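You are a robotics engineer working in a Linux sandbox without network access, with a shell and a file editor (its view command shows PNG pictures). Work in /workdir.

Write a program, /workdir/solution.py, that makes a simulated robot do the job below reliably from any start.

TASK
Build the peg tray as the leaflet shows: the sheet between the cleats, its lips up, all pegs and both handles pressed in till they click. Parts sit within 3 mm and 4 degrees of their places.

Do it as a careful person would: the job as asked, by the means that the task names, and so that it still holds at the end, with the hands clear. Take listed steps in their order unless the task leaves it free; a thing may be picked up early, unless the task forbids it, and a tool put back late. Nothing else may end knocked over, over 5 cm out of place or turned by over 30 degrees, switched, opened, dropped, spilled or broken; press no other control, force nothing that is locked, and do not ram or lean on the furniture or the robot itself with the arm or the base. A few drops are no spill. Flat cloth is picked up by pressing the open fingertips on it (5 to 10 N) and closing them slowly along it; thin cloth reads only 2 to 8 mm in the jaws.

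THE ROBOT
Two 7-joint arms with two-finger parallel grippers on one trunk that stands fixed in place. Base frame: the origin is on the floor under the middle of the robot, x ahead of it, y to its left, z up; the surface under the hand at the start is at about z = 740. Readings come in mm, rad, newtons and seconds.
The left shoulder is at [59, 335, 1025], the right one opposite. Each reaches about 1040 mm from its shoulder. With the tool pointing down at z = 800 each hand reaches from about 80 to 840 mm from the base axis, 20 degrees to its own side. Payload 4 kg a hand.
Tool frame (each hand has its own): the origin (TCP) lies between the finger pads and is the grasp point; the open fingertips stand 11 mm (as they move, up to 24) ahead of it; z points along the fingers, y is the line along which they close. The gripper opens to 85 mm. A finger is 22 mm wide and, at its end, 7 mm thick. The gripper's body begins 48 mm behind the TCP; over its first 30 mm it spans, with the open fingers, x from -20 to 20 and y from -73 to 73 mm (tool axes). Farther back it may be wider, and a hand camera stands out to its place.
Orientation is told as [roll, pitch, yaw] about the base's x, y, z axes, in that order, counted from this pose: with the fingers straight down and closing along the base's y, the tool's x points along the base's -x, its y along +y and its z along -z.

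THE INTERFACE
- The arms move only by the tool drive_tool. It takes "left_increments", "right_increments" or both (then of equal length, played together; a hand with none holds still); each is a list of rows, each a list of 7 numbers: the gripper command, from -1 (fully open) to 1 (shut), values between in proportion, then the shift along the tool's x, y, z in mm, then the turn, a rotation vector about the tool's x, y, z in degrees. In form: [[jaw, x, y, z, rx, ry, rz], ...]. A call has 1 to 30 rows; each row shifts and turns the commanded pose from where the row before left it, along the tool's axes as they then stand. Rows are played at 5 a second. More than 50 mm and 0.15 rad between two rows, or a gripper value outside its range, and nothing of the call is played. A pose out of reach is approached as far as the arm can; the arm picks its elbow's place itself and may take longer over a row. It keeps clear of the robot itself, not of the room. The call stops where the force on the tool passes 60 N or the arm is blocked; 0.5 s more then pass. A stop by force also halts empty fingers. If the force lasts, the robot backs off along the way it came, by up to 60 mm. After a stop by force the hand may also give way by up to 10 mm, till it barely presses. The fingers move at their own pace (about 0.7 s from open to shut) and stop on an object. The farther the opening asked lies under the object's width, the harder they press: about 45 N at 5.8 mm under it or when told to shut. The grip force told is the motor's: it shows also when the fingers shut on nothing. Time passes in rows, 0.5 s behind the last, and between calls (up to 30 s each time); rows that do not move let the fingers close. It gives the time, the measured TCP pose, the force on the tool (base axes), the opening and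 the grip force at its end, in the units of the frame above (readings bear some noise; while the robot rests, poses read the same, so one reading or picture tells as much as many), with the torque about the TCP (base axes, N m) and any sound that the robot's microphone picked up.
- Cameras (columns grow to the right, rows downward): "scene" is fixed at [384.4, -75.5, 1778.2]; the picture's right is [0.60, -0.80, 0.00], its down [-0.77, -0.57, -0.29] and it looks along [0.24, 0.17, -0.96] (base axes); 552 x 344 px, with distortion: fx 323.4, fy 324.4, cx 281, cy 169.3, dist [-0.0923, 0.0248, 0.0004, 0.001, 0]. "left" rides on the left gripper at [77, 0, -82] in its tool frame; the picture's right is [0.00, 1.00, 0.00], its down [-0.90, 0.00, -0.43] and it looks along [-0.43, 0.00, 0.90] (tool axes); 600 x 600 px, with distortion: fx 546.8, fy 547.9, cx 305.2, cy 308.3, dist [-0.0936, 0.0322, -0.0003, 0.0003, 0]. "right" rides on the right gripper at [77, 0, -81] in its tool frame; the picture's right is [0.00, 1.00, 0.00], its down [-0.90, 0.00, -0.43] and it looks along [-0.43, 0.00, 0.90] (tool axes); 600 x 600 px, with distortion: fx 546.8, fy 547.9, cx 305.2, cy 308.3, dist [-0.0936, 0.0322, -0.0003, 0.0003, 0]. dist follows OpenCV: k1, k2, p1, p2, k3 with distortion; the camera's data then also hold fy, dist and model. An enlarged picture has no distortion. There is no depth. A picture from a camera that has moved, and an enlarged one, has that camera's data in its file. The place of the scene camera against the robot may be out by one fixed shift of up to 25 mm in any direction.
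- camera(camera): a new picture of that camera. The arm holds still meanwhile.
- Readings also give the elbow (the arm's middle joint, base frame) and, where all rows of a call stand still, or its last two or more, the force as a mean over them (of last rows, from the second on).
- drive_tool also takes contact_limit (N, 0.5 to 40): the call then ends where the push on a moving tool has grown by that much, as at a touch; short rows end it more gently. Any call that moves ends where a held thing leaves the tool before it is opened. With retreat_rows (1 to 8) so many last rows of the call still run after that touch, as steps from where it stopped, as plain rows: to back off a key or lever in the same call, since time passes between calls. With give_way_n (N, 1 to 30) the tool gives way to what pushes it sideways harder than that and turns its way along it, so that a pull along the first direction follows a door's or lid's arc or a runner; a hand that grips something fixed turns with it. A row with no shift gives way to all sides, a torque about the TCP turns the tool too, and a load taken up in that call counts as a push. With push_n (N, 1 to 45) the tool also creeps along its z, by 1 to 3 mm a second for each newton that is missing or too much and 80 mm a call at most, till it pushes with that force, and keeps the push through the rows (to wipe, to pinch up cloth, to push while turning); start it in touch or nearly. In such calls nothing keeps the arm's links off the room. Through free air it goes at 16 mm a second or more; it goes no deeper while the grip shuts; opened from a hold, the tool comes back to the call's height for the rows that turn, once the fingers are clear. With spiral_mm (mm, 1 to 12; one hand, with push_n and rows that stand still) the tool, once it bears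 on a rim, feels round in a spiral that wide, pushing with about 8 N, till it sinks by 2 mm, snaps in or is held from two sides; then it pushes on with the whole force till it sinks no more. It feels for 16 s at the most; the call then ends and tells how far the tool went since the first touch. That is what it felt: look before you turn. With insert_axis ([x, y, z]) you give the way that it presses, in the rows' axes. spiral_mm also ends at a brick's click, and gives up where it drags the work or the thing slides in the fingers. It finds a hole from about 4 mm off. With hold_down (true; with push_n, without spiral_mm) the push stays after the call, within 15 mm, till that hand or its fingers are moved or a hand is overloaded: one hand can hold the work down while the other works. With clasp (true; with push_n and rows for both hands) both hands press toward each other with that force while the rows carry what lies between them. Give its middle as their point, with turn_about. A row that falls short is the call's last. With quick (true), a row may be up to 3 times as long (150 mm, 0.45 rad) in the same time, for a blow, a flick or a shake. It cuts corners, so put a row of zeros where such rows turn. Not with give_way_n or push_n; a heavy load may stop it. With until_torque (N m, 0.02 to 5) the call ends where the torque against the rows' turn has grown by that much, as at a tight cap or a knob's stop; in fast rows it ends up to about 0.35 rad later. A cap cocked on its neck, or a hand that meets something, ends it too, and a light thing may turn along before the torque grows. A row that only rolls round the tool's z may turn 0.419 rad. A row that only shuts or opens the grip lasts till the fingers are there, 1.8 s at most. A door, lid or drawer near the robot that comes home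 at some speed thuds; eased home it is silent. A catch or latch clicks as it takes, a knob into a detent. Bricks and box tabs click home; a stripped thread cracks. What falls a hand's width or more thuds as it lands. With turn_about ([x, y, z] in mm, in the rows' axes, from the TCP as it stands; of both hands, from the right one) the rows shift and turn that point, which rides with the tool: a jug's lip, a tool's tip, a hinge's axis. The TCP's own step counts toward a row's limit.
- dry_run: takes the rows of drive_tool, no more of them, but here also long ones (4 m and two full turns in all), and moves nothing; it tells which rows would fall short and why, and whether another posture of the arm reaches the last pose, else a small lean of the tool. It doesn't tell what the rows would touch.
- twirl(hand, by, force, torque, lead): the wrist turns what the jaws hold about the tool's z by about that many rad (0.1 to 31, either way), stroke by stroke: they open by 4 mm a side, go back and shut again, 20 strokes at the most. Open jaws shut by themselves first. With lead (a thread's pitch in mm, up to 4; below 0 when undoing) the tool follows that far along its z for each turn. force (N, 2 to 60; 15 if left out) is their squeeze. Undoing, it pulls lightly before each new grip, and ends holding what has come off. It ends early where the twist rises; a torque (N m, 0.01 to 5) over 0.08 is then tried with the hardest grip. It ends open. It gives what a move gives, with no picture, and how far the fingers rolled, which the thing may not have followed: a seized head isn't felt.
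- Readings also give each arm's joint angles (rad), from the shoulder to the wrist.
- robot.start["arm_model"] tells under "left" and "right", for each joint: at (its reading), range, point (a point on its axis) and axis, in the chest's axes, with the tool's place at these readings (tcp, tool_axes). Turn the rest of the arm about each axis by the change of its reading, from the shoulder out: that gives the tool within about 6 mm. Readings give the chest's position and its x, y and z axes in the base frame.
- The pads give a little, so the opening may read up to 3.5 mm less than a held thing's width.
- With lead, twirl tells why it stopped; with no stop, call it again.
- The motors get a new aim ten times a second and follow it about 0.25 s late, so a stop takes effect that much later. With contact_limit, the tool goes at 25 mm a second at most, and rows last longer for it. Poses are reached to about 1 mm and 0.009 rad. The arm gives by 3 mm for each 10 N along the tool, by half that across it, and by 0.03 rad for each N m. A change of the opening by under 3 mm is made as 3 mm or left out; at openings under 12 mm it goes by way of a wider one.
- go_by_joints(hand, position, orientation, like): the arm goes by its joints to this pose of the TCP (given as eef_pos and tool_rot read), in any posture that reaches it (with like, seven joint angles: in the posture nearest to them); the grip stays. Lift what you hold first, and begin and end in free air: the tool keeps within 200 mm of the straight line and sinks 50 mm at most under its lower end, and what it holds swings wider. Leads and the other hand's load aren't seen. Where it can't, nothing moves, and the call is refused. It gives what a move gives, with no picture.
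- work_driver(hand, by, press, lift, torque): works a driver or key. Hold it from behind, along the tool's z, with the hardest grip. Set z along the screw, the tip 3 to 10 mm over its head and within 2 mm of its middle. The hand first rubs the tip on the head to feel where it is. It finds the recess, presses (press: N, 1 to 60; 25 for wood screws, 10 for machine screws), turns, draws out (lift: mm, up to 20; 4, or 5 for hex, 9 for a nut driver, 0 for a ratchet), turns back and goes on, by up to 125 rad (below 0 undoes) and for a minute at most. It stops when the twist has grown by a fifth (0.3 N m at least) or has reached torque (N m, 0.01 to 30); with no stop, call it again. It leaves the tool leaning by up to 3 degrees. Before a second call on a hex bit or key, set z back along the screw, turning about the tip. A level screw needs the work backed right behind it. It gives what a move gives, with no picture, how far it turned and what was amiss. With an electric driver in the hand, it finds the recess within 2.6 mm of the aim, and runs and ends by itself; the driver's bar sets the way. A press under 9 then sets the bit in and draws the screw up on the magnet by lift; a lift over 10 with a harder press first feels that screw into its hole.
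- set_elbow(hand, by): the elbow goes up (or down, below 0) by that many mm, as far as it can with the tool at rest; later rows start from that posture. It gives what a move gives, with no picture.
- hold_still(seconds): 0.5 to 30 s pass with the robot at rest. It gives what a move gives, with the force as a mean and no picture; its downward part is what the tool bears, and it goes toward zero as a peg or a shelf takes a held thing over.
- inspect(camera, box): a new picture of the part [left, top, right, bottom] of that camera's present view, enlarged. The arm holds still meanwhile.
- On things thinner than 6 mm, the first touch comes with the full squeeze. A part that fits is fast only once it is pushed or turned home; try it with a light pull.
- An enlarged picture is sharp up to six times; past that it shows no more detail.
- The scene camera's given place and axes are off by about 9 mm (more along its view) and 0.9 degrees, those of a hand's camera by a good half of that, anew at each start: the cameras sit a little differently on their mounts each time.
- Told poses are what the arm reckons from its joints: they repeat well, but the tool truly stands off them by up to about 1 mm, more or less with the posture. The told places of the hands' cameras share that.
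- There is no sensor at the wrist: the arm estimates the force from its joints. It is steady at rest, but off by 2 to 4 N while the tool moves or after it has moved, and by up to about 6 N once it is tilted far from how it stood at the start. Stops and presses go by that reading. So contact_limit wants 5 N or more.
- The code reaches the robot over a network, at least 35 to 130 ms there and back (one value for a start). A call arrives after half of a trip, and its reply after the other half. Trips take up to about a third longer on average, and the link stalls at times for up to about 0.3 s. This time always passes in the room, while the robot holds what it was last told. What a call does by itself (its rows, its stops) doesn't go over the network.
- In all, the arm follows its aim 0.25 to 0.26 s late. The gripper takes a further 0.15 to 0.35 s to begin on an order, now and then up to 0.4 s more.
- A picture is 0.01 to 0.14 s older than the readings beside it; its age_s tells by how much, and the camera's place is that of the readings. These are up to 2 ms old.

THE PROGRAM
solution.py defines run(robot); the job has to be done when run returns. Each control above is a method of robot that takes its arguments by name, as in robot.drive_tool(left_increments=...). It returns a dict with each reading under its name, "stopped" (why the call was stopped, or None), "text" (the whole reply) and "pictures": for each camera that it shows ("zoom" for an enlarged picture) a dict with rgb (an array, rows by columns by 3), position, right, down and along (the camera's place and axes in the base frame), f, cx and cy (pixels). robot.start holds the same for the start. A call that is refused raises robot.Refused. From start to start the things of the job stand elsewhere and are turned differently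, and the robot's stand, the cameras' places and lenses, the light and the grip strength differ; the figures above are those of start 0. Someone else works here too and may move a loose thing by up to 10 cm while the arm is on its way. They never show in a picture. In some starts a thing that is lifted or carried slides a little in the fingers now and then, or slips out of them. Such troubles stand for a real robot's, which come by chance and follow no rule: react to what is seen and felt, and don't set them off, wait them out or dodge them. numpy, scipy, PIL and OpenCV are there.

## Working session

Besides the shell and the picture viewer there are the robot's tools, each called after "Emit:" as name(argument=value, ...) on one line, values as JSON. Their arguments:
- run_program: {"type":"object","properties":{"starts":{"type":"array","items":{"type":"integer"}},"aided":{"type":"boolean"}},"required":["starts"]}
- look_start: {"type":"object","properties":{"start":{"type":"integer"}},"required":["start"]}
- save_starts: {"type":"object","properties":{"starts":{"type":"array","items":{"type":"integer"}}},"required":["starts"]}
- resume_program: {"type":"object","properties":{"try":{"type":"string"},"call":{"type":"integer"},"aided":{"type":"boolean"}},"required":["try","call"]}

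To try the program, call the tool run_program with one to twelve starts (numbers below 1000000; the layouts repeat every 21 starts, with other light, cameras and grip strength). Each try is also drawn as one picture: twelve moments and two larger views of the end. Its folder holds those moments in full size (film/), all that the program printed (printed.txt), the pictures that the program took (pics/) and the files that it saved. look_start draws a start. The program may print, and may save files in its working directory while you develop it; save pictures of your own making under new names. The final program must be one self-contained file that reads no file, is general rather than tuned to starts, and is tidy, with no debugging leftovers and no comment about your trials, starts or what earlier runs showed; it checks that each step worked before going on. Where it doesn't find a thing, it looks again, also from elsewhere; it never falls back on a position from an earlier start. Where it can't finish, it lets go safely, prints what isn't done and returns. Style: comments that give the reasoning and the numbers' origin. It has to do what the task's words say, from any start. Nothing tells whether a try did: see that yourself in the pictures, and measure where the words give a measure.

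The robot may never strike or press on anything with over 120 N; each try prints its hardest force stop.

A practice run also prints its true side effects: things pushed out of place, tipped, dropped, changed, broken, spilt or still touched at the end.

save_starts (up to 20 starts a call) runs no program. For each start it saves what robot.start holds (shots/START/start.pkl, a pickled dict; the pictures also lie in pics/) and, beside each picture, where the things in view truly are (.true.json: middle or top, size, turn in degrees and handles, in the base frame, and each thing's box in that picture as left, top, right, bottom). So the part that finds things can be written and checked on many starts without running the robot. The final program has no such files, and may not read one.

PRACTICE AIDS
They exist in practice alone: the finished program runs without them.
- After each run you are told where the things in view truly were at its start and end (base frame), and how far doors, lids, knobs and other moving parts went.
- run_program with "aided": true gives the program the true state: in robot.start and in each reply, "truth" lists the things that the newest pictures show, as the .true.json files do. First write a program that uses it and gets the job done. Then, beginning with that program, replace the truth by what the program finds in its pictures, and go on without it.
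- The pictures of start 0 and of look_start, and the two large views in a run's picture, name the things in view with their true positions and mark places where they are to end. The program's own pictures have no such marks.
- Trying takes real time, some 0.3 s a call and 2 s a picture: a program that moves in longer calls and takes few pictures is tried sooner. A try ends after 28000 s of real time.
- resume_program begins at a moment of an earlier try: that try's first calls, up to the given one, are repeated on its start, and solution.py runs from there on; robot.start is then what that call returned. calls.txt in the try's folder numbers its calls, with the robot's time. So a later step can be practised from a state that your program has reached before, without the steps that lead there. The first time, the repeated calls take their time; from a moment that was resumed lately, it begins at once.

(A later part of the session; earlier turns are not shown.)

```bash
cd /workdir; cat src/7_parts.py
```

```text
# ---------------------------------------------------------------- finding pegs and handles

LEVEL = np.eye(3)
LIKELY, SURE = 0.44, 0.58       # marks of a fit: a wrong one gets some 0.35, a right one 0.5 to 0.9
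ENTERED = 8.0       # a part that is less high over its seat has its pins' bevels in the board
PRESS = 24.0        # N; the catches take up to 20, and under much more a part slides in a weak grip
TAMP = 38.0         # N; over the 30 that the task allows for a push fit, far under the arm's stop at 60
ON_TOP = np.array([9, 9, 0, 0, 0, 0.2])     # the spread of a part that stands in its stand


def pegs_in(view):
    fits = [PEG.fit([view], upright(*spot[:2, 3], PEG_STAND_Z), LEVEL, ON_TOP, 4, True)
            for score, spot in spots(view, PEG_STAND_Z + HEAD_SIDE) if score > 0.7]
    return [frame for frame, mark in fits if mark > SURE]


def handles_in(view):
    """Bars are also found on the leaflet and along edges. The handles stand side by side, 70 mm
    apart, so each bar is tried with a fellow on either side of it; the pair that fits best wins."""
    def fitted(frame):
        return HANDLE.search([view], [frame] * 4, LEVEL, 0.4 * ON_TOP, True)

    best = (LIKELY, [])
    for _, bar in bars(view, HANDLE_STAND_Z + BAR_Z, legs=False)[:8]:
        first, mark = fitted(shifted(bar, -BAR_Z * UP))
        for side in (-1, 1) if mark > best[0] else ():
            second, second_mark = fitted(first @ pose([0, side * 70, 0]))
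            if min(mark, second_mark) > best[0]:
                best = (min(mark, second_mark), [first, second])
    return best[1]


def take_stock(cell):
    """Finds the parts in their stands. Those nearest to the board are used first."""
    terrain = cell.terrain
    terrain.learn(cell.find_board(cell.left))
    tray = terrain.under(apply(cell.board, BOARD_CORNERS))
    for point in cell.places(cell.right, cell.board[:3, 3] + [-50, -300, 0]):
        view = cell.survey(cell.right, point)
        for kind, finder in ((PEG, pegs_in), (HANDLE, handles_in)):
            found = [frame for frame in finder(view) if not tray[terrain.cells(frame[:3, 3])]]
            if len(found) > len(cell.stock[kind]):
                cell.stock[kind] = sorted(found, key=lambda frame: gap(frame, cell.board)[0])
        if all(len(frames) >= kind.count for kind, frames in cell.stock.items()):
            break
    if not cell.parts():
        raise Setback("none is to be seen")
    dbg("found", *[f for _, f in cell.parts()])
    # A stand with its lugs reaches up to 36 mm beyond its parts.
    for kind, frames in cell.stock.items():
        if frames:
            terrain.stands[terrain.under(np.concatenate(apply(np.array(frames), kind.points)), 36)] = kind.stand_z
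    cell.stands_place = np.mean([frame[:3, 3] for _, frame in cell.parts()], 0)


def study(cell, kind, hint):
    """The pose of a part that lies anyhow about that pose of its middle, and the fit's mark."""
    point = hint[:3, 3]
    arm = min(cell.arms, key=lambda arm: np.linalg.norm(point - arm.shoulder))
    cell.other(arm).park()
    arm.travel(arm.viewpoint(point, 300), opening=85)
    views = [arm.look(point, kind.span), *itertools.islice(arm.views_of(point, kind.span, 45 * DEG), 2)]
    for spread in (kind.astray, 0.4 * kind.astray):
        frame, mark = kind.search(views, hint @ kind.attitudes @ pose(-kind.middle), hint[:3, :3], spread)
        hint = kind.pivot(frame, hint[:3, :3])
    dbg("studied", kind.name, frame, "tilt", tilt_of(frame) / DEG, "mark", mark, len(views)); stray_truth(cell, kind, frame, views)
    # A fit may come out up to 5 mm low. Pins can go into holes, but nothing goes into the table.
    body = apply(frame, np.concatenate(kind.body))
    in_ground = (cell.terrain.ground(body) - body[:, 2]).max()
    below = max(TABLE_Z - apply(frame, kind.points)[:, 2].min(), in_ground * (in_ground < 5), 0)
    if below > 5 or any(gap(kind.pivot(other), kind.pivot(frame))[0] < 10 for _, other in cell.parts()):
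        mark = 0.0
    return shifted(frame, below * UP), mark


def hints_of(cell, kind, holes, aside):
    """Rough poses of the middles of all that looks like such a part and isn't accounted for, best
    first. It may well have dropped into one of these holes. The views are taken so far aside."""
    views = [cell.survey(cell.right, cell.stands_place + [aside / 2, y, 0]) for y in (30 - aside / 2, -200 - aside)]
    views += [cell.survey(cell.left, cell.board[:3, 3] + [x + aside / 2, y + aside, 0])
              for x, y in ((0, 330), (-80, 0))]
    views.append(cell.find_board(cell.left))
    terrain, hints = cell.terrain, []
    terrain.draw(cell.board, cell.parts())
    known = np.concatenate([np.zeros((1, 3))] + [apply(frame, other.points) for other, frame in cell.parts()])
    for view in views:
        for frame in holes:
            if view.shows(apply(frame, kind.points)).all():
                found, mark = kind.search([view], [frame] * 5, LEVEL, 0.2 * kind.astray, True)
                if mark > LIKELY:
                    hints.append((2 * mark, kind.pivot(found, frame[:3, :3])))
        for score, hint in kind.candidates(view, BOARD_Z + kind.seen_at):
            # Each is moved along the line of sight down to where there is room for it.
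            pixel = view.pixel(hint[:3, 3])
            hint[:3, 3] = point = view.at_height(pixel, terrain.ground(hint[:3, 3]) + kind.seen_at)
            if (not terrain.barred[terrain.cells(point)]
                    and np.linalg.norm(view.pixel(known) - pixel, axis=1).min() > 7 * view.scale(point)):
                hints.append((score, hint))
    dbg("hints", *[x for h in sorted(hints, key=lambda h: -h[0])[:6] for x in (float(h[0]), h[1][:2, 3])])
    return [hint for _, hint in sorted(hints, key=lambda h: -h[0])]


def find_stray(cell, kind, holes):
    """Seeks a part that has been let go of, all over the table; then once more from elsewhere."""
    cell.left.park()
    cell.right.park()
    cell.note(cell.robot.hold_still(seconds=8))     # a peg rolls for some 10 s
    fits, tried = [(None, 0.0)], []
    for aside in (0, 160):
        most = len(tried) + 4
        for hint in hints_of(cell, kind, holes, aside):
            if len(tried) < most and fits[-1][1] < SURE and all(gap(hint, other)[0] > 18 for other in tried):
                tried.append(hint)
                fits.append(study(cell, kind, hint))
        frame, mark = max(fits, key=lambda fit: fit[1])
        if mark > (LIKELY + SURE) / 2 or aside and mark > LIKELY:
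            return frame
    raise Impasse("it isn't to be seen")


# ---------------------------------------------------------------- planning

def rate(cell, kind, frame):
    """For each arm and hold: the strain of holding the part there, and which of its like poses has it."""
    frames = frame @ kind.twins
    tools = frames[:, None] @ kind.holds
    costs, downward = np.full((2, *tools.shape[:2]), np.inf), tools[..., 2, 2] < -0.4
    costs[:, downward] = [arm.strain(tools[downward]) for arm in cell.arms]
    for width in np.unique(kind.widths):
        some = np.isfinite(costs).any(0) & (kind.widths == width)
        costs[:, some] += np.where(cell.terrain.clears(tools[some], width), 0, np.inf)
    return costs.min(1), frames, costs.argmin(1)


def plan(cell, kind, part, seat, astray):
    """The next move toward the seat: the arm, the hold's number, the part's pose and its goal, and
    whether that is the seat. A part that lies badly is first laid down better, twice if need be."""
    stops = [seat]
    if astray:
        for near in (cell.board[1, 3] + 330, cell.stands_place[1] - 160):
            spot = cell.terrain.free_spot([INLAND_X, near])
            stops += list(kind.lying_on(pose(spot) @ kind.rests, TABLE_Z))
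    taken, parts, part_twin = rate(cell, kind, part)
    put, goals, goal_twin = (np.array(column) for column in zip(*(rate(cell, kind, stop) for stop in stops)))
    put += kind.costs
    put[0, :, ~kind.true] = np.inf
    rest = np.r_[0, np.full(len(stops) - 1, np.inf)]     # the cost from each stop on to the seat
    for _ in range(2):
        onward = (put + rest[:, None, None]).min(0)
        # A stop on the way costs as much as a lean of 60 degrees.
        rest[1:] = 1.5 + (put[1:] - kind.costs + onward).min((1, 2))
    costs = taken + put + rest[:, None, None]
    # The reckoning of the strain is rough, so the robot is asked about the best moves in turn.
    for _ in range(20):
        stop, side, k = np.unravel_index(costs.argmin(), costs.shape)
        if np.isinf(costs.min()):
            break
        arm, hold = cell.arms[side], kind.holds[k]
        start, goal = parts[part_twin[side, k]], goals[stop, goal_twin[stop, side, k]]
        take, put = start @ hold, goal @ hold
        if arm.could(arm.above(backed(take, 40), CLEAR_Z), backed(take, 40), take,
                     shifted(take, 45 * UP), shifted(put, 45 * UP), put):
            dbg("plan", arm.name, "stop", stop, "cost", costs.min(), "true", kind.true[k], "hold", hold, "pick", start @ hold, "put", goal @ hold, "goal tilt", tilt_of(goal) / DEG)
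            return arm, k, start, goal, stop == 0
        dbg("NOT-COULD", arm.name, start @ hold, goal @ hold)
        alike = (kind.holds[:, :3, :3] * hold[:3, :3]).sum((1, 2)) > 1 + 2 * np.cos(13 * DEG)
        costs[slice(1) if stop == 0 else slice(1, None), side, alike] = np.inf
    raise Impasse("it can't be reached")


# ---------------------------------------------------------------- handling

def pick(arm, kind, part, k, sunk):
    """Takes the part in that hold; gives its pose in the tool."""
    middle = apply(part, kind.middle)
    arm.travel(arm.viewpoint(middle, 250), opening=85)
    spread = ON_TOP * [1, 1, 1, 1, 1, kind is HANDLE] * (0.3 if sunk else 0.15)
    part, mark = kind.search([arm.look(middle, kind.span)], [part] * 5, LEVEL, spread, sunk)
    dbg("refit", part, mark)
    if mark < LIKELY:
        raise Setback("it isn't where it was")
    tool, width = part @ kind.holds[k], kind.widths[k]
    arm.travel(backed(tool, 40), opening=width + 2 * JAW_ROOM)
    arm.settle(backed(tool, 18))
    # Of a handle that lies, the pads get 5 mm at best, so they go down to the ground.
    if arm.feel(backed(arm.aim, -18), 7) or kind is HANDLE and not sunk and arm.feel(shifted(arm.aim, -5 * UP), 6, 1):
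        arm.drive([shifted(arm.tool, 0.4 * UP)] * 2)
        dbg("TOUCHED", (inverse(tool) @ arm.tool)[:3, 3], (arm.tool - tool)[:3, 3])
    if (inverse(tool) @ arm.tool)[2, 3] < -3:
        raise Setback("the fingers came down on something")
    arm.drive([arm.aim] * 2)
    grip = inverse(arm.tool) @ part
    grip[1, 3] = inverse(kind.holds[k])[1, 3]       # the jaws centre it
    arm.grasp(*((width - 2, width + 2) if kind.true[k] else (2 * STEM_R - 2, width + 5)))
    dbg("grasped", arm.opening, arm.reading("grasp_force"), arm.force)
    return grip


def carry(arm, kind, grip, tool):
    """Takes the held part to that tool pose, or as near over it as is safe. It goes slowly and
    only as high as the things on its way ask: a part that falls far bounces off the table."""
    arm.go(shifted(arm.aim, (kind.pin_long + 5) * UP), step=6)
    # A place near the table's front edge is approached from behind.
    behind = [arm.above(shifted(tool, [INLAND_X - tool[0, 3], 0, 0]), 0)] if tool[0, 3] < INLAND_X - 60 else []
    poses = np.array([arm.aim] + arm.path([*behind, tool], 15))
    hand = np.concatenate([box_points(*box, 16) for box in hand_boxes(arm.opening)])
    lifts = arm.cell.terrain.lifts(poses, np.r_[hand, apply(grip, kind.points[::5])])
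    # It climbs a row ahead of need and by 6 mm a row, for the arm rounds off its corners.
    rows = np.arange(len(poses))
    lifts = (lifts - 6 * (abs(rows[:, None] - rows) - 1).clip(0)).max(1)
    dbg("lifts", np.round(lifts).astype(int))
    poses = [arm.above(at, at[2, 3] + lift) for at, lift in zip(poses, lifts)]
    arm.play(arm.path(poses[:1], 10) + poses)


def leave(arm):
    arm.release()
    arm.go(backed(arm.aim, 40), step=15)


def set_down(arm, kind, grip, goal):
    """Lays the part down there, till it is felt to touch."""
    above = shifted(goal @ inverse(grip), 18 * UP)
    carry(arm, kind, grip, above)
    arm.go(above, step=15)
    arm.feel(shifted(arm.aim, -24 * UP), 6, 2)
    arm.relax()
    leave(arm)


def check_grip(arm, grip):
    """A peg's pose in the tool by the hand's own camera; None where it has slid, for one view can't tell how."""
    held = arm.tool @ grip
    view = arm.look(apply(held, PEG.middle), PEG.span)
    found, mark = PEG.fit([view], held, held[:3, :3], 2 * np.eye(6)[0], 3)
    dbg("own", mark, inverse(held) @ found); own_truth(arm, PEG, held, found, view)
    return inverse(arm.tool) @ found if mark > LIKELY and gap(found, held)[0] < 1.2 else None


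def watch(arm, kind, grip, seat):
    """The other hand looks at the held part and at its holes from two sides. Gives
    grip and seat as it sees them; what the two arms differ by is the same in both."""
    eye, held, views = arm.cell.other(arm), arm.tool @ grip, []
    rims = (kind.holes.holes[:, None] + 7 * circle(12)).reshape(-1, 3)
    pins = np.concatenate(kind.pins)
    marks = np.r_[apply(seat, rims), apply(held, np.r_[pins[::len(pins) // 16], kind.points[::len(kind.points) // 40]])]
    for view in eye.views_of(apply(seat, (kind.pin_long + kind.top / 2) * UP), kind.span, 33 * DEG, marks):
        # The spacing of two holes tells how far away they are, as that of the handle's legs does.
        seen = kind.holes.measure(view, seat, 8, ANY_HEIGHT, 1)[0]
        if seen is None or view.shows(apply(held, kind.outline(view, held)[0])).mean() < 0.18:
            dbg("NOHOLE" if seen is None else "BLIND")
            continue
        if not views:
            seat = shifted(seen, (seat - seen)[2, 3] * UP)
        view.frame = seat @ inverse(seen) @ view.frame
        views.append(view)
        if len(views) == 2:
            break
    eye.park()
    if not views:
        raise Setback("it isn't to be seen with its holes")
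    for spread in (kind.slide, 2.5 * kind.slide):
        found, mark = kind.search(views, [held], held[:3, :3], spread)
        dbg("watched", len(views), "mark", mark, "in seat", inverse(seat) @ found, "slid", inverse(held) @ found, "SLID" if gap(found, held)[0] > 4 or gap(found, held)[1] > 3 * DEG else ""); watch_truth(arm, kind, found, seat, views)
        if mark > LIKELY:
            if kind is PEG and len(views) == 1:     # its size is too poor a measure of its distance
                sight = unit(found[:3, 3] - views[0].eye)
                found = shifted(found, sight * (sight @ (held - found)[:3, 3]))
            return inverse(arm.tool) @ found, seat
    dbg("UNSEEN")
    return grip, seat


def press(arm, height, limit, rest, place):
    """Lowers the aim in steps of some 4 N till a click, that force, or a slide in the jaws.
    Under load the arm swerves, which would cock a handle and drag the board; so each step
    also leads the tool back over its place and yields to what pushes it sideways."""
    cell = arm.cell
    for _ in range(24):
        force = arm.force - rest
        if cell.latched or force[2] > limit or height() < -2.5:
            break
        aside = 0.6 * (place - arm.tool[:3, 3]) + 0.2 * force * (force[2] > 3)
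        arm.drive([shifted(arm.aim, aside * [1, 1, 0] - 3 * UP)] * 3)
        LOG.append("%.1f/%.0f,%.0f,%.0f%s" % (height(), *arm.force, "*" * cell.latched))


def aligned(arm, kind, grip, seat, height):
    """The tool pose that has the pins' ends that high over their holes, and the part as upright
    as the arm's reach allows; what is left of its tilt, the holes take out."""
    ends = pose(-kind.pin_long * UP)
    goal = shifted(seat, height * UP)
    tilt = Rotation.from_matrix((inverse(goal) @ arm.tool @ grip)[:3, :3]).as_rotvec() * [1, 1, 0]
    for share in (0, 0.25, 0.5, 0.75, 1):
        tool = goal @ pose(axes=turn(share * tilt)) @ inverse(grip @ ends)
        if arm.stretch(tool) < ARM_REACH + 12:
            break
    return tool


def insert(arm, kind, grip, seat, limit, grope):
    """Pushes the held part into its seat; True where its pins went in."""
    def height():
        return (arm.tool @ grip)[2, 3] - seat[2, 3]

    above = aligned(arm, kind, grip, seat, 3)
    arm.settle(above)
    LOG.clear(); held_truth(arm, grip)
    rest, place = arm.force, above[:3, 3]
    # Pins that meet their holes sink under 10 N; more would only drag the board.
    press(arm, height, min(limit, 10), rest, place)
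    if grope and height() > ENTERED:
        arm.drive([arm.aim] * 2, push_n=10, spiral_mm=3, insert_axis=(-UP @ arm.tool[:3, :3]).tolist())
        show(arm, "SPIRAL")
        place = arm.tool[:3, 3]
    inside = height() < ENTERED
    if inside:
        pinch = apply(inverse(grip), FINGERTIP * UP)
        press(arm, height, limit, rest, place + apply(seat, pinch) - apply(above @ grip, pinch))
    dbg("pressed", arm.cell.latched, " ".join(LOG), "at", inverse(seat) @ arm.tool @ grip)
    arm.relax()
    return inside


def seat_part(arm, kind, grip, seat, fresh):
    """Puts the held part in its holes and presses it. Without a click it is drawn out and looked
    at again; when it goes in for the second time, it is left there for the fingertips."""
    cell, entries = arm.cell, 0
    # Held by one leg, a handle can't be pressed straight.
    firm = abs(apply(inverse(grip), FINGERTIP * UP)[0]) < LEG_X / 2
    carry(arm, kind, grip, aligned(arm, kind, grip, seat, 14))
    for attempt in range(6):
        # With the pins 14 mm up, a view from 33 degrees shows their ends clear of the holes.
        arm.go(aligned(arm, kind, grip, seat, 14), step=15)
        believed, grip = grip, check_grip(arm, grip) if fresh and kind is PEG and attempt == 0 else None
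        if grip is None:
            grip, seat = watch(arm, kind, believed, seat)
            if attempt < 3 and gap(grip, believed)[1] > 5 * DEG:
                continue
        entries += insert(arm, kind, grip, seat, PRESS if firm else 9, attempt > firm)
        # A part that holds against a pull of 10 N is left where it is, too.
        if cell.latched or entries > firm or arm.feel(shifted(arm.aim, 14 * UP), 10):
            leave(arm)
            return
    raise Setback("it didn't find its holes")


def tamp(cell, kind, place):
    """Presses a part home with the shut fingertips. Their lowest edge lies level,
    and across a handle's bar, so that the push is straight down."""
    cell.find_board(cell.left)
    seat = cell.board @ place
    top, plans = apply(seat, kind.top * UP), []
    for arm, lean, aside, twist in itertools.product(cell.arms, steps(10, 50, 4), steps(-45, 45, 15), (-1, 1)):
        heading = arm.bearing(top) + aside
        axes = attitude(heading + twist * np.pi / 2, leaning(heading, lean))
        tool = pose(top - axes @ [0, -7 * np.sign(axes[2, 1]), FINGERTIP], axes)
        if arm.reaches(tool) and (kind is PEG or abs(axes[:, 0] @ seat[:3, 0]) < np.cos(30 * DEG)):
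            plans.append((lean + 0.1 * abs(aside), arm, tool))
    if not plans:
        raise Setback("it can't be reached")
    _, arm, tool = min(plans, key=lambda plan: plan[0])

    def height():
        return arm.tool[2, 3] - tool[2, 3]

    cell.other(arm).park()
    arm.travel(shifted(tool, 40 * UP), opening=0)
    arm.settle(shifted(tool, 16 * UP))
    LOG.clear()
    rest = arm.force
    press(arm, height, TAMP, rest, tool[:3, 3])
    # A part that was home already can't click again, but it bears the whole push down there.
    cell.latched |= abs(height()) < (1.8 if kind is PEG else 0.5) and (arm.force - rest)[2] > TAMP
    dbg("TAMPED", arm.name, tool, cell.latched, " ".join(LOG))
    arm.relax()
    arm.go(shifted(arm.aim, 30 * UP), step=15)


class Errand:
    """One part on its way to its place on the board, with what is known of it between tries."""

    def __init__(self, cell, kind, place):
        self.cell, self.kind, self.place = cell, kind, place
        self.home = cell.stock[kind].pop(0) if cell.stock[kind] else None
        self.fresh = self.home is not None      # it is in its stand and hasn't been reached for yet
        self.laid = None                        # where it has just been laid down
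        self.tamped = False

    def locate(self):
        """Its pose: in its stand, where it was laid down, or wherever a search finds it."""
        cell, kind, laid, self.laid = self.cell, self.kind, self.laid, None
        if self.fresh:
            return self.home
        if laid is not None:
            cell.note(cell.robot.hold_still(seconds=4))
            frame, mark = study(cell, kind, kind.pivot(laid, upright(0, 0, 0, heading_of(laid[:3, 0]))[:3, :3]))
            if mark > SURE:
                return frame
        return find_stray(cell, kind, [cell.board @ self.place] + [self.home] * (self.home is not None))

    def advance(self):
        """Gets the part a step on; True once it has clicked."""
        cell, kind = self.cell, self.kind
        if cell.latched:
            return True
        part = self.locate()
        off = inverse(cell.board @ self.place) @ part
        in_holes = np.linalg.norm(off[:2, 3]) < 4 and off[2, 2] > np.cos(12 * DEG) and not self.tamped
        if in_holes or self.move(part) and not cell.latched:
            self.tamped = True
            tamp(cell, kind, self.place)
        return cell.latched

    def move(self, part):
        """Takes it to its seat (True), or to where it lies better."""
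        cell, kind, board, fresh = self.cell, self.kind, self.cell.board, self.fresh
        for arm in cell.arms:
            arm.park()
        cell.terrain.draw(board, cell.parts())
        arm, k, part, goal, last = plan(cell, kind, part, board @ self.place, not fresh)
        if last:
            # The two arms differ by up to 2 mm, so the one that does it looks for itself.
            cell.find_board(arm)
            if gap(cell.board, board)[0] > 8:
                return False
            goal = cell.board @ inverse(board) @ goal
        self.fresh = self.tamped = False
        grip = pick(arm, kind, part, k, fresh)
        try:
            if last:
                seat_part(arm, kind, grip, goal, fresh)
            else:
                set_down(arm, kind, grip, goal)
                self.laid = goal
        except Setback:
            if arm.holding and not cell.latched:
                cell.steady()
                set_down(arm, kind, grip, part)
            raise
        return last
```

```bash
cd /workdir; cat dev/mk.sh dev/final.py dev/dbg.py dev/sum.sh dev/state.py dev/e11.py; wc runs/046_start77/*.txt; cut -c1-220 runs/046_start77/log.txt | head -150
```

```text
#!/bin/bash
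# usage: mk.sh [experiment.py]
cd /workdir; cat src/[1-9]*.py dev/dbg.py $1 > solution.py; export OMP_NUM_THREADS=1; python3 -c "import solution"; python3 -m pyflakes solution.py 2>/dev/null | grep -i undefined
# builds the final program: the sources without their debugging lines
import glob,re,sys
out=[]
for f in sorted(glob.glob('/workdir/src/[1-9]*.py')):
    for l in open(f).read().split('\n'):
        if re.match(r'\s*(dbg\(|show\(|LOG\.|robot = Spy)',l): continue
        out.append(l)
s='\n'.join(out)
s=re.sub(r'\n{4,}','\n\n\n',s); s=re.sub(r'\n+(# -{20})',r'\n\n\n\1',s).rstrip()+'\n'
bad=re.findall(r'.*(?:dbg|show\(|LOG|Spy|truth|pickle|__import__).*',s); assert not bad,bad
open(sys.argv[1] if len(sys.argv)>1 else '/workdir/solution.py','w').write(s)
np.set_printoptions(precision=2,suppress=True,linewidth=200)
def dbg(*a):
    def f(x):
        if isinstance(x,np.ndarray) and x.shape==(4,4):
            down=x[2,2]<0 and abs(np.linalg.norm(x[:3,3]))>0
            return '<%s y%.1f t%.1f>'%(np.round(x[:3,3],1),yaw_of(x[:3,:3]@POINTING_DOWN if down else x)/DEG,min(tilt_of(x),np.pi-tilt_of(x))/DEG)
        if isinstance(x,float): return '%.2f'%x
        return str(x)
    print(*map(f,a),file=open('log.txt','a'))
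def show(arm,t=''):
    r=arm.cell.reply
    dbg('  ',t,arm.name[0],r['time_s'],arm.tool,'aim-err',arm.tool[:3,3]-arm.aim[:3,3],'F',arm.reading('contact_force'),'o',arm.opening,[l[:400] for l in r['text'].split('\n') if not l.startswith(('left_','right_','chest','time_s')) and 'joints allow' not in l] or '')
def nearest_truth(cell,kind,frame):
    c=apply(frame,[0,0,3.5 if kind is PEG else 19]); T=[t for t in cell.robot.last_truth if kind.name in t['name']]
    if not T: return None,c
    return min(T,key=lambda t:np.linalg.norm(np.array(t['centre'])-c)),c
def keep(tag,**d):
    import pickle
    keep.n=getattr(keep,'n',0)+1
    d['views']=[dict(rgb=v.rgb.astype(np.uint8),frame=v.frame,focal=v.focal,centre=v.centre,lens=v.lens,hands=v.hands) for v in d['views']]
    pickle.dump(d,open('%s%02d.pkl'%(tag,keep.n),'wb')); return keep.n
def stray_truth(cell,kind,frame,views):
    t,c=nearest_truth(cell,kind,frame); n=keep('stray',kind=kind.name,frame=frame,views=views,truth=t)
    if t: d=np.array(t['centre'])-c; dbg('   #%d true-found'%n,d,'tilt',t['tilt'],'WRONG' if np.linalg.norm(d)>2.5 or abs(t['tilt']-tilt_of(frame)/DEG)>6 else '')
def watch_truth(arm,kind,found,seat,views):
    cell=arm.cell; t,c=nearest_truth(cell,kind,found); n=keep('watch',kind=kind.name,frame=found,seat=seat,tool=arm.tool,views=views,truth=t)
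    if t: d=np.array(t['centre'])-c; dbg('   #%d true-found'%n,d,'tilt',t['tilt'],tilt_of(found)/DEG,'WRONG' if np.linalg.norm(d)>3.2 or abs(t['tilt']-tilt_of(found)/DEG)>2.5 else '')
def held_truth(arm,grip): pass
def own_truth(arm,kind,held,found,view):
    t,c=nearest_truth(arm.cell,kind,held); n=keep('own',kind=kind.name,frame=found,held=held,tool=arm.tool,views=[view],truth=t)
    if t: dbg('   #%d true-believed'%n,np.array(t['centre'])-c,'tilt',t['tilt'])

class Spy:
    def __init__(s,r): s.__dict__.update(r=r,n=0,last_truth=[],known={})
    def __setattr__(s,k,v): setattr(s.r,k,v)
    def __getattr__(s,k):
        f=getattr(s.r,k)
        if not callable(f) or isinstance(f,type): return f
        def g(**a):
            import time; t0=time.time(); s.__dict__['n']+=1
            try: r=f(**a)
            finally: e=TIMES.setdefault(k,[0,0]); e[0]+=1; e[1]=round(e[1]+time.time()-t0,1)
            if r.get('time_s',0)>CAP: dbg('DONE CAP'); raise SystemExit
            for l in r['text'].split('\n'):
                if ('heard' in l and l!='heard: snap') or l.startswith('stopped') and 'contact_limit' not in a: dbg('      NOTE [%d %s %s]'%(s.n,k,r.get('time_s')),l[:300])
            if k in('camera','inspect'):
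                s.__dict__['last_truth']=r.get('truth',[])
                for t in s.last_truth:
                    if 'peg' in t['name'] or 'handle' in t['name']: continue
                    o=s.known.get(t['name']); c=np.array(t['centre']); s.known[t['name']]=c
                    if o is not None and np.linalg.norm(c-o)>6 and ('sheet' not in t['name'] or c[2]<752): dbg('      MOVED [%d]'%s.n,t['name'],o,c,t['yaw'])
            return r
        return g
LOG=[]
TIMES={}
CAP=2200

def tilt_of(frame): return np.arccos(np.clip(frame[2, 2], -1, 1))
#!/bin/bash
# usage: sum.sh RUN [extra pattern]
cd /workdir; for d in $(ls -d runs/$1_start* | sort -t t -k3 -n); do echo "== $d"; grep -E "SETBACK|NOTE|MOVED|SLID|SPIRAL|TAMPED|UNSEEN|DONE|pressed False|SHORT|STOPPED${2:+|$2}" $d/log.txt | cut -c1-${W:-260}; done
import sys,pickle,numpy as np
# prints a resume() helper with the state of a run baked in
st=pickle.load(open(sys.argv[1]+'/state.pkl','rb'))
print("STATE=",[np.asarray(s).tolist() for s in st])
print('''
def resume(robot):
    board,lm,rm,le,re=[np.array(s) for s in STATE[:5]]
    r=robot.hold_still(seconds=0.5)
    r['pictures']={n:robot.camera(camera=n)['pictures'][n] for n in ('left','right')}
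    robot.start=r
    c=Cell(robot); c.board=board
    c.left.mount_error,c.right.mount_error=le,re
    c.left.aim_checks=c.right.aim_checks=1
    return c
''')

def run(robot):
    robot=Spy(robot)
    r=robot.hold_still(seconds=0.5)
    r['pictures']={n:robot.camera(camera=n)['pictures'][n] for n in ('left','right')}
    robot.start=r
    c=Cell(robot); eye,arm=c.right,c.left
    eye.aim_checks=1
    point=apply(arm.tool,35*UP); first=eye.tool
    dbg('first',first,eye.reading('joint angles'),'other',arm.tool,arm.reading('joint angles'))
    cam=apply(first,eye.mount[:3,3]); level=unit(np.cross(point-cam,UP))
    for name,axis in (('z',UP),('level',level)):
        for a in (-50,-35,-20,20,35,50):
            way=[pose(point)@pose(axes=turn(axis*a*DEG*s))@pose(-point)@first for s in (0.5,1)]
            poses=eye.path(way,45); rows=eye.rows(poses[::-1][::1+len(poses)//30][::-1])
            try: t=robot.dry_run(right_increments=rows)['text']
            except robot.Refused as e: t='REF '+str(e)
            dbg(name,a,way[-1],'stretch',float(eye.stretch(way[-1])),t[:260].replace('\n',' | '))
  966  3864 21331 runs/046_start77/calls.txt
  417  6201 38326 runs/046_start77/log.txt
   26   158   846 runs/046_start77/printed.txt
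 1409 10223 60503 total
calibrated right [-6.34  0.89 -6.55] [-0.21 -0.51  0.12] slip 0.73 rms 0.06 [9, 9, 8, 10, 5] <[693.7 180.7 756. ] y6.7 t0.0>
calibrated left [ 0.64 -2.09 -2.63] [ 0.41  0.75 -0.23] slip 0.69 rms 0.08 [10, 10, 9, 9, 4] <[693.4 180.6 756. ] y6.7 t0.0>
state None
sheet <[690.4 449.2 740. ] y175.4 t0.0> plan left <[  0. -94.  26.] y0.0 t0.0> 3.14
   felt l 98.60 <[698.2 543.3 765.7] y175.4 t0.0> aim-err [0. 0. 0.] F [-0.3, 0.7, 2.2] o 24.50 ["stopped in row 8 (left hand): the force on the tool changed by as much as was asked; the commanded pose now lies on the ro
depth [ 0.2   0.37 -0.3 ]
   lifted 58 22.5 l 103.10 <[698.1 542.6 824.7] y175.4 t0.3> aim-err [-0.05 -0.35 -0.05] F [2.2, 0.9, -4.0] o 2.50 
sheet in board 6 <[ 0.8 -1.5 12.9] y0.2 t0.1> droop -1.72 slid <[-0.6 -0.5 -0.2] y0.2 t0.3> board <[0.1 0.1 0. ] y-0.0 t0.0>
sheet in board 6 <[0.5 0.  6.7] y-0.3 t0.3> droop -1.82 slid <[ 0.1 -0.1  0.3] y-0.1 t0.2> board <[-0.  0.  0.] y0.0 t0.0>
sheet in board 6 <[-1.   0.1  7.3] y0.1 t0.1> droop -1.78 slid <[ 0.2 -0.3 -0.2] y0.0 t0.1> board <[-0.  0. -0.] y0.0 t0.0>
sheet in board 6 <[-0.1  0.4  7.2] y0.2 t0.2> droop -1.72 slid <[-0.1  0.2  0. ] y0.1 t0.0> board <[-0.  0.  0.] y0.0 t0.0>
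sheet in board 6 <[ 0.7 -0.1  7. ] y-0.3 t0.2> droop -1.96 slid <[-0.2 -0.1  0.3] y-0.0 t0.2> board <[-0.  0.  0.] y0.0 t0.0>
sheet in board 6 <[ 0.2 -0.1  6.1] y0.2 t0.1> droop -1.63 slid <[ 0.3  0.  -0.5] y-0.0 t0.1> board <[-0. -0.  0.] y0.0 t0.0>
is_laid <[ 0.1  0.1 -0.9] y-0.1 t0.2> 0.29
found <[604.4  -1.6 758. ] y-7.8 t0.0> <[554.6  -1.6 758. ] y-7.1 t0.0> <[604.6 -49.6 758. ] y3.0 t0.0> <[554.6 -49.7 758. ] y-6.1 t0.0> <[604.7 -97.6 758. ] y-0.3 t0.0> <[554.7 -97.7 758. ] y2.7 t0.0> <[739.2 -14.6 756.
PART 1 86 167.90
NOT-COULD left <[604.4  -1.6 782.3] y152.2 t0.0> <[599.9 120.4 782.3] y156.7 t0.0>
plan right stop 0 cost 0.55 true True hold <[ 5.   0.  24.3] y0.0 t0.0> pick <[600.7  -4.9 782.3] y-137.8 t0.0> put <[595.9 117.4 782.3] y-143.3 t0.0> goal tilt 0.00
refit <[604.6  -1.7 758. ] y-137.8 t0.0> 0.95
grasped 25.20 27.20 [1.9 1.  0.6]
lifts [ 8  8  2  8 14 14 14 13 12 11  5  0  0]
own 0.63 <[-0.5  0.   0. ] y0.0 t0.0>
   #1 true-believed [ 0.23 -0.14 -0.2 ] tilt 0
pressed True 12.6/-0,1,3 10.4/1,-1,5 8.9/0,-1,8 6.5/1,0,6 5.9/-0,-1,9 5.4/-1,-2,12 4.6/-1,-1,15 0.3/-0,-0,13* at <[-0.1  0.3  0.3] y0.0 t0.7>
PART 2 121 241.90
NOT-COULD left <[554.6  -1.6 782.3] y142.9 t0.0> <[588.8 217.8 782.3] y166.7 t0.0>
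plan left stop 0 cost 1.14 true True hold <[ 0.2  0.  26.6] y0.0 t15.0> pick <[554.4  -1.5 784.6] y142.9 t15.0> put <[588.6 217.9 784.6] y166.7 t15.0> goal tilt 0.00
refit <[554.   -1.7 758. ] y142.9 t0.0> 0.94
grasped 25.60 27.50 [ 0.9 -0.4  2.1]
lifts [ 2  2  6 12 18 18 18 18 18 18 18 17 16 14  8  2  0  0  0  0  0  0  0  0  0]
own 0.68 <[-0.2  0.  -0. ] y0.0 t0.0>
   #2 true-believed [ 0.93 -0.12 -0.  ] tilt 0
pressed True 13.3/0,1,-0 10.9/-2,3,2 9.1/-1,3,5 6.3/-1,2,4 5.5/-3,2,8 4.7/-4,2,12 0.6/-1,1,11* at <[-0.3  0.1  0.6] y-0.1 t0.8>
PART 3 156 296.10
NOT-COULD left <[604.6 -49.6 782.3] y143.0 t0.0> <[699.3 132.2 782.3] y166.7 t0.0>
NOT-COULD left <[604.4 -49.5 784.6] y143.0 t15.0> <[699.1 132.3 784.6] y166.7 t15.0>
plan right stop 0 cost 1.39 true True hold <[ 2.   0.  26.5] y0.0 t20.0> pick <[602.8 -50.4 784.5] y-157.0 t20.0> put <[697.7 131.1 784.5] y-143.3 t20.0> goal tilt 0.00
refit <[604.4 -49.7 758. ] y-157.0 t0.0> 0.95
grasped 25.60 28.00 [-0.8  1.4  1.1]
lifts [ 2  2  2  1  0  0  0  2  8 14 14 14 13 13  7  1]
own 0.68 <[-0.1 -0.   0. ] y0.0 t0.0>
   #3 true-believed [ 0.54  0.07 -0.41] tilt 0
pressed True 13.2/-1,3,2 10.7/-0,3,3 9.9/-1,2,5 8.6/-2,0,8 5.9/-3,-0,8 5.5/-3,-1,11 5.1/-2,0,12 4.2/-3,-1,16 3.7/-4,-1,17 0.2/-3,1,16* at <[-0.4  0.4  0.2] y-0.2 t0.8>
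PART 4 195 353.60
NOT-COULD left <[554.6 -49.7 782.3] y143.9 t0.0> <[688.3 229.6 782.3] y166.7 t0.0>
NOT-COULD left <[554.4 -49.5 784.6] y143.9 t15.0> <[688.1 229.6 784.6] y166.7 t15.0>
NOT-COULD left <[554.5 -49.9 784.6] y83.9 t15.0> <[688.4 229.4 784.6] y106.7 t15.0>
plan right stop 0 cost 2.09 true True hold <[ 5.9  0.  26.8] y0.0 t30.0> pick <[552.  -55.  784.8] y-116.1 t30.0> put <[684.2 225.3 784.8] y-133.3 t30.0> goal tilt 0.00
refit <[554.3 -49.6 758. ] y-116.1 t0.0> 0.95
grasped 25.90 27.80 [ 0.9 -0.1  2.1]
lifts [ 2  2  1  1  1  0  4 10 16 16 16 17 17 17 11  5  0  0  0  0  0  0  0]
own 0.62 <[0.1 0.  0. ] y-0.0 t0.0>
   #4 true-believed [-0.09 -0.38  0.17] tilt 0
pressed True 13.7/-0,1,0 10.7/-1,1,2 9.8/-2,-0,5 8.9/-3,-1,6 6.0/-3,-0,6 5.6/-3,-2,9 5.4/-4,-2,11 4.7/-5,-3,14 4.3/-4,-2,16 -0.1/-2,0,14* at <[ 0.1 -0.1 -0.1] y0.1 t1.3>
PART 5 236 414.30
NOT-COULD left <[598.2 -92.1 783.8] y139.7 t10.0> <[791.3 145.9 783.8] y166.7 t10.0>
NOT-COULD left <[601.6 -94.9 785.2] y139.7 t25.0> <[795.5 144.8 785.2] y166.7 t25.0>
NOT-COULD left <[604.8 -97.4 784.6] y-110.3 t15.0> <[799.3 144.  784.6] y-43.3 t15.0>
NOT-COULD left <[ 600.2 -101.3  784.8] y39.7 t30.0> <[794.8 140.4 784.8] y36.7 t30.0>
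SETBACK peg it can't be reached 242 
NOT-COULD left <[598.2 -92.1 783.8] y139.7 t10.0> <[791.3 145.9 783.8] y166.7 t10.0>
NOT-COULD left <[601.6 -94.9 785.2] y139.7 t25.0> <[795.5 144.8 785.2] y166.7 t25.0>
NOT-COULD left <[604.8 -97.4 784.6] y-110.3 t15.0> <[799.3 144.  784.6] y-43.3 t15.0>
NOT-COULD left <[ 600.2 -101.3  784.8] y39.7 t30.0> <[794.8 140.4 784.8] y36.7 t30.0>
SETBACK peg it can't be reached 247 
NOT-COULD left <[598.2 -92.1 783.8] y139.7 t10.0> <[791.3 145.9 783.8] y166.7 t10.0>
NOT-COULD left <[601.6 -94.9 785.2] y139.7 t25.0> <[795.5 144.8 785.2] y166.7 t25.0>
NOT-COULD left <[604.8 -97.4 784.6] y-110.3 t15.0> <[799.3 144.  784.6] y-43.3 t15.0>
NOT-COULD left <[ 600.2 -101.3  784.8] y39.7 t30.0> <[794.8 140.4 784.8] y36.7 t30.0>
SETBACK peg it can't be reached 252 
PART 5 253 419.40
NOT-COULD left <[549.4 -93.6 783.5] y142.7 t5.0> <[781.5 241.6 783.5] y176.7 t5.0>
NOT-COULD left <[553.2 -96.5 784.5] y142.7 t20.0> <[786.2 241.3 784.5] y176.7 t20.0>
NOT-COULD left <[557.6 -95.8 783.7] y-147.3 t10.0> <[785.1 239.7 783.7] y26.7 t10.0>
NOT-COULD left <[ 552.2 -101.   785.2] y52.7 t25.0> <[786.3 244.9 785.2] y-63.3 t25.0>
SETBACK peg it can't be reached 257 
NOT-COULD left <[549.4 -93.6 783.5] y142.7 t5.0> <[781.5 241.6 783.5] y176.7 t5.0>
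NOT-COULD left <[553.2 -96.5 784.5] y142.7 t20.0> <[786.2 241.3 784.5] y176.7 t20.0>
NOT-COULD left <[557.6 -95.8 783.7] y-147.3 t10.0> <[785.1 239.7 783.7] y26.7 t10.0>
NOT-COULD left <[ 552.2 -101.   785.2] y52.7 t25.0> <[786.3 244.9 785.2] y-63.3 t25.0>
SETBACK peg it can't be reached 262 
NOT-COULD left <[549.4 -93.6 783.5] y142.7 t5.0> <[781.5 241.6 783.5] y176.7 t5.0>
NOT-COULD left <[553.2 -96.5 784.5] y142.7 t20.0> <[786.2 241.3 784.5] y176.7 t20.0>
NOT-COULD left <[557.6 -95.8 783.7] y-147.3 t10.0> <[785.1 239.7 783.7] y26.7 t10.0>
NOT-COULD left <[ 552.2 -101.   785.2] y52.7 t25.0> <[786.3 244.9 785.2] y-63.3 t25.0>
SETBACK peg it can't be reached 267 
PART 5 268 419.40
NOT-COULD left <[598.2 -92.1 783.8] y139.7 t10.0> <[791.3 145.9 783.8] y166.7 t10.0>
NOT-COULD left <[601.6 -94.9 785.2] y139.7 t25.0> <[795.5 144.8 785.2] y166.7 t25.0>
NOT-COULD left <[604.8 -97.4 784.6] y-110.3 t15.0> <[799.3 144.  784.6] y-43.3 t15.0>
NOT-COULD left <[ 600.2 -101.3  784.8] y39.7 t30.0> <[794.8 140.4 784.8] y36.7 t30.0>
SETBACK peg it can't be reached 272 
NOT-COULD left <[598.2 -92.1 783.8] y139.7 t10.0> <[791.3 145.9 783.8] y166.7 t10.0>
NOT-COULD left <[601.6 -94.9 785.2] y139.7 t25.0> <[795.5 144.8 785.2] y166.7 t25.0>
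NOT-COULD left <[604.8 -97.4 784.6] y-110.3 t15.0> <[799.3 144.  784.6] y-43.3 t15.0>
NOT-COULD left <[ 600.2 -101.3  784.8] y39.7 t30.0> <[794.8 140.4 784.8] y36.7 t30.0>
SETBACK peg it can't be reached 277 
NOT-COULD left <[598.2 -92.1 783.8] y139.7 t10.0> <[791.3 145.9 783.8] y166.7 t10.0>
NOT-COULD left <[601.6 -94.9 785.2] y139.7 t25.0> <[795.5 144.8 785.2] y166.7 t25.0>
NOT-COULD left <[604.8 -97.4 784.6] y-110.3 t15.0> <[799.3 144.  784.6] y-43.3 t15.0>
NOT-COULD left <[ 600.2 -101.3  784.8] y39.7 t30.0> <[794.8 140.4 784.8] y36.7 t30.0>
SETBACK peg it can't be reached 282 
PART 5 283 419.40
NOT-COULD left <[549.4 -93.6 783.5] y142.7 t5.0> <[781.5 241.6 783.5] y176.7 t5.0>
NOT-COULD left <[553.2 -96.5 784.5] y142.7 t20.0> <[786.2 241.3 784.5] y176.7 t20.0>
NOT-COULD left <[557.6 -95.8 783.7] y-147.3 t10.0> <[785.1 239.7 783.7] y26.7 t10.0>
NOT-COULD left <[ 552.2 -101.   785.2] y52.7 t25.0> <[786.3 244.9 785.2] y-63.3 t25.0>
SETBACK peg it can't be reached 287 
NOT-COULD left <[549.4 -93.6 783.5] y142.7 t5.0> <[781.5 241.6 783.5] y176.7 t5.0>
NOT-COULD left <[553.2 -96.5 784.5] y142.7 t20.0> <[786.2 241.3 784.5] y176.7 t20.0>
NOT-COULD left <[557.6 -95.8 783.7] y-147.3 t10.0> <[785.1 239.7 783.7] y26.7 t10.0>
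NOT-COULD left <[ 552.2 -101.   785.2] y52.7 t25.0> <[786.3 244.9 785.2] y-63.3 t25.0>
SETBACK peg it can't be reached 292 
NOT-COULD left <[549.4 -93.6 783.5] y142.7 t5.0> <[781.5 241.6 783.5] y176.7 t5.0>
NOT-COULD left <[553.2 -96.5 784.5] y142.7 t20.0> <[786.2 241.3 784.5] y176.7 t20.0>
NOT-COULD left <[557.6 -95.8 783.7] y-147.3 t10.0> <[785.1 239.7 783.7] y26.7 t10.0>
NOT-COULD left <[ 552.2 -101.   785.2] y52.7 t25.0> <[786.3 244.9 785.2] y-63.3 t25.0>
SETBACK peg it can't be reached 297 
PART 5 298 419.40
NOT-COULD left <[738.1 -10.4 809.5] y-178.5 t24.7> <[846.4 197.6 809.5] y-82.1 t24.7>
NOT-COULD left <[738.1 -10.4 809.5] y-178.5 t24.7> <[846.4 197.6 809.5] y-82.1 t24.7>
NOT-COULD left <[731.  -20.4 817.6] y176.4 t29.7> <[843.8 206.7 817.6] y92.8 t29.7>
NOT-COULD left <[731.  -20.4 817.6] y176.4 t29.7> <[843.8 206.7 817.6] y92.8 t29.7>
NOT-COULD left <[736.   -9.6 808.6] y-174.9 t34.5> <[845.9 195.4 808.6] y-78.5 t34.5>
NOT-COULD left <[736.   -9.6 808.6] y-174.9 t34.5> <[845.9 195.4 808.6] y-78.5 t34.5>
NOT-COULD left <[739.2  -8.4 808.5] y-179.8 t36.0> <[844.3 198.5 808.5] y-83.3 t36.0>
NOT-COULD left <[739.2  -8.4 808.5] y-179.8 t36.0> <[844.3 198.5 808.5] y-83.3 t36.0>
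NOT-COULD left <[731.  -20.4 817.6] y-3.6 t29.7> <[843.8 206.7 817.6] y-87.2 t29.7>
NOT-COULD left <[731.  -20.4 817.6] y-3.6 t29.7> <[843.8 206.7 817.6] y-87.2 t29.7>
plan left stop 0 cost 3.07 true True hold <[ 2.2 -6.9 51.6] y4.6 t43.4> pick <[737.   -7.8 807.6] y-175.1 t43.4> put <[843.9 196.2 807.6] y-78.7 t43.4> goal tilt 0.00
   SHORT l 450.10 <[706.1   9.2 947.5] y153.5 t25.6> aim-err [0. 0. 0.] F [2.5, 1.0, 0.1] o 85.30 ['left hand out of reach, approached as far as the arm can: row 7 (row 7: joint 1 at its end (1 is at the shoulder); short
SETBACK handle the left arm can't reach there 313 
hints 1.51 [740.16 -14.21] 1.43 [739.35 -15.43] 1.06 [746.   -67.59] 1.05 [ 453.68 -212.41] 1.04 [742.23 -28.32] 1.04 [480.88 -21.48]
   view right heading -15 <[613.6  18.5 940.6] y-15.1 t8.5> [0.269, 1.047, -1.093, 0.888, 1.021, 1.532, 1.847] 511.40
   view right heading 65 <[ 685.9 -132.9  940.6] y65.2 t8.3> [0.656, 1.063, 1.267, 0.92, -1.133, 1.627, -1.803] 522.80
studied handle <[739.6 -14.  755.9] y0.1 t0.5> tilt 0.48 mark 0.66 3
   #5 true-found [ 0.33 -0.85  0.06] tilt 0 
NOT-COULD left <[738.6 -10.2 809.7] y-178.6 t24.2> <[845.7 197.9 809.5] y-82.1 t24.7>
NOT-COULD left <[738.6 -10.2 809.7] y-178.6 t24.2> <[845.7 197.9 809.5] y-82.1 t24.7>
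NOT-COULD left <[731.5 -20.2 817.7] y176.1 t29.9> <[843.2 207.1 817.6] y92.8 t29.7>
NOT-COULD left <[731.5 -20.2 817.7] y176.1 t29.9> <[843.2 207.1 817.6] y92.8 t29.7>
NOT-COULD left <[736.5  -9.4 808.8] y-175.1 t34.1> <[845.2 195.7 808.6] y-78.5 t34.5>
NOT-COULD left <[736.5  -9.4 808.8] y-175.1 t34.1> <[845.2 195.7 808.6] y-78.5 t34.5>
NOT-COULD left <[739.7  -8.3 808.7] y-179.9 t35.5> <[843.7 198.8 808.5] y-83.4 t36.0>
NOT-COULD left <[739.7  -8.3 808.7] y-179.9 t35.5> <[843.7 198.8 808.5] y-83.4 t36.0>
NOT-COULD left <[731.5 -20.2 817.7] y-3.9 t29.9> <[843.2 207.1 817.6] y-87.2 t29.7>
NOT-COULD left <[731.5 -20.2 817.7] y-3.9 t29.9> <[843.2 207.1 817.6] y-87.2 t29.7>
plan left stop 0 cost 3.06 true True hold <[ 2.2 -6.9 51.6] y4.6 t43.4> pick <[737.5  -7.6 807.8] y-175.3 t42.9> put <[843.3 196.6 807.6] y-78.8 t43.4> goal tilt 0.00
   SHORT l 558.40 <[706.7  12.4 947.9] y153.3 t25.4> aim-err [0. 0. 0.] F [0.6, 2.2, 1.4] o 85.30 ['left hand out of reach, approached as far as the arm can: row 7 (row 7: joint 1 at its end (1 is at the shoulder); short
SETBACK handle the left arm can't reach there 351 
```

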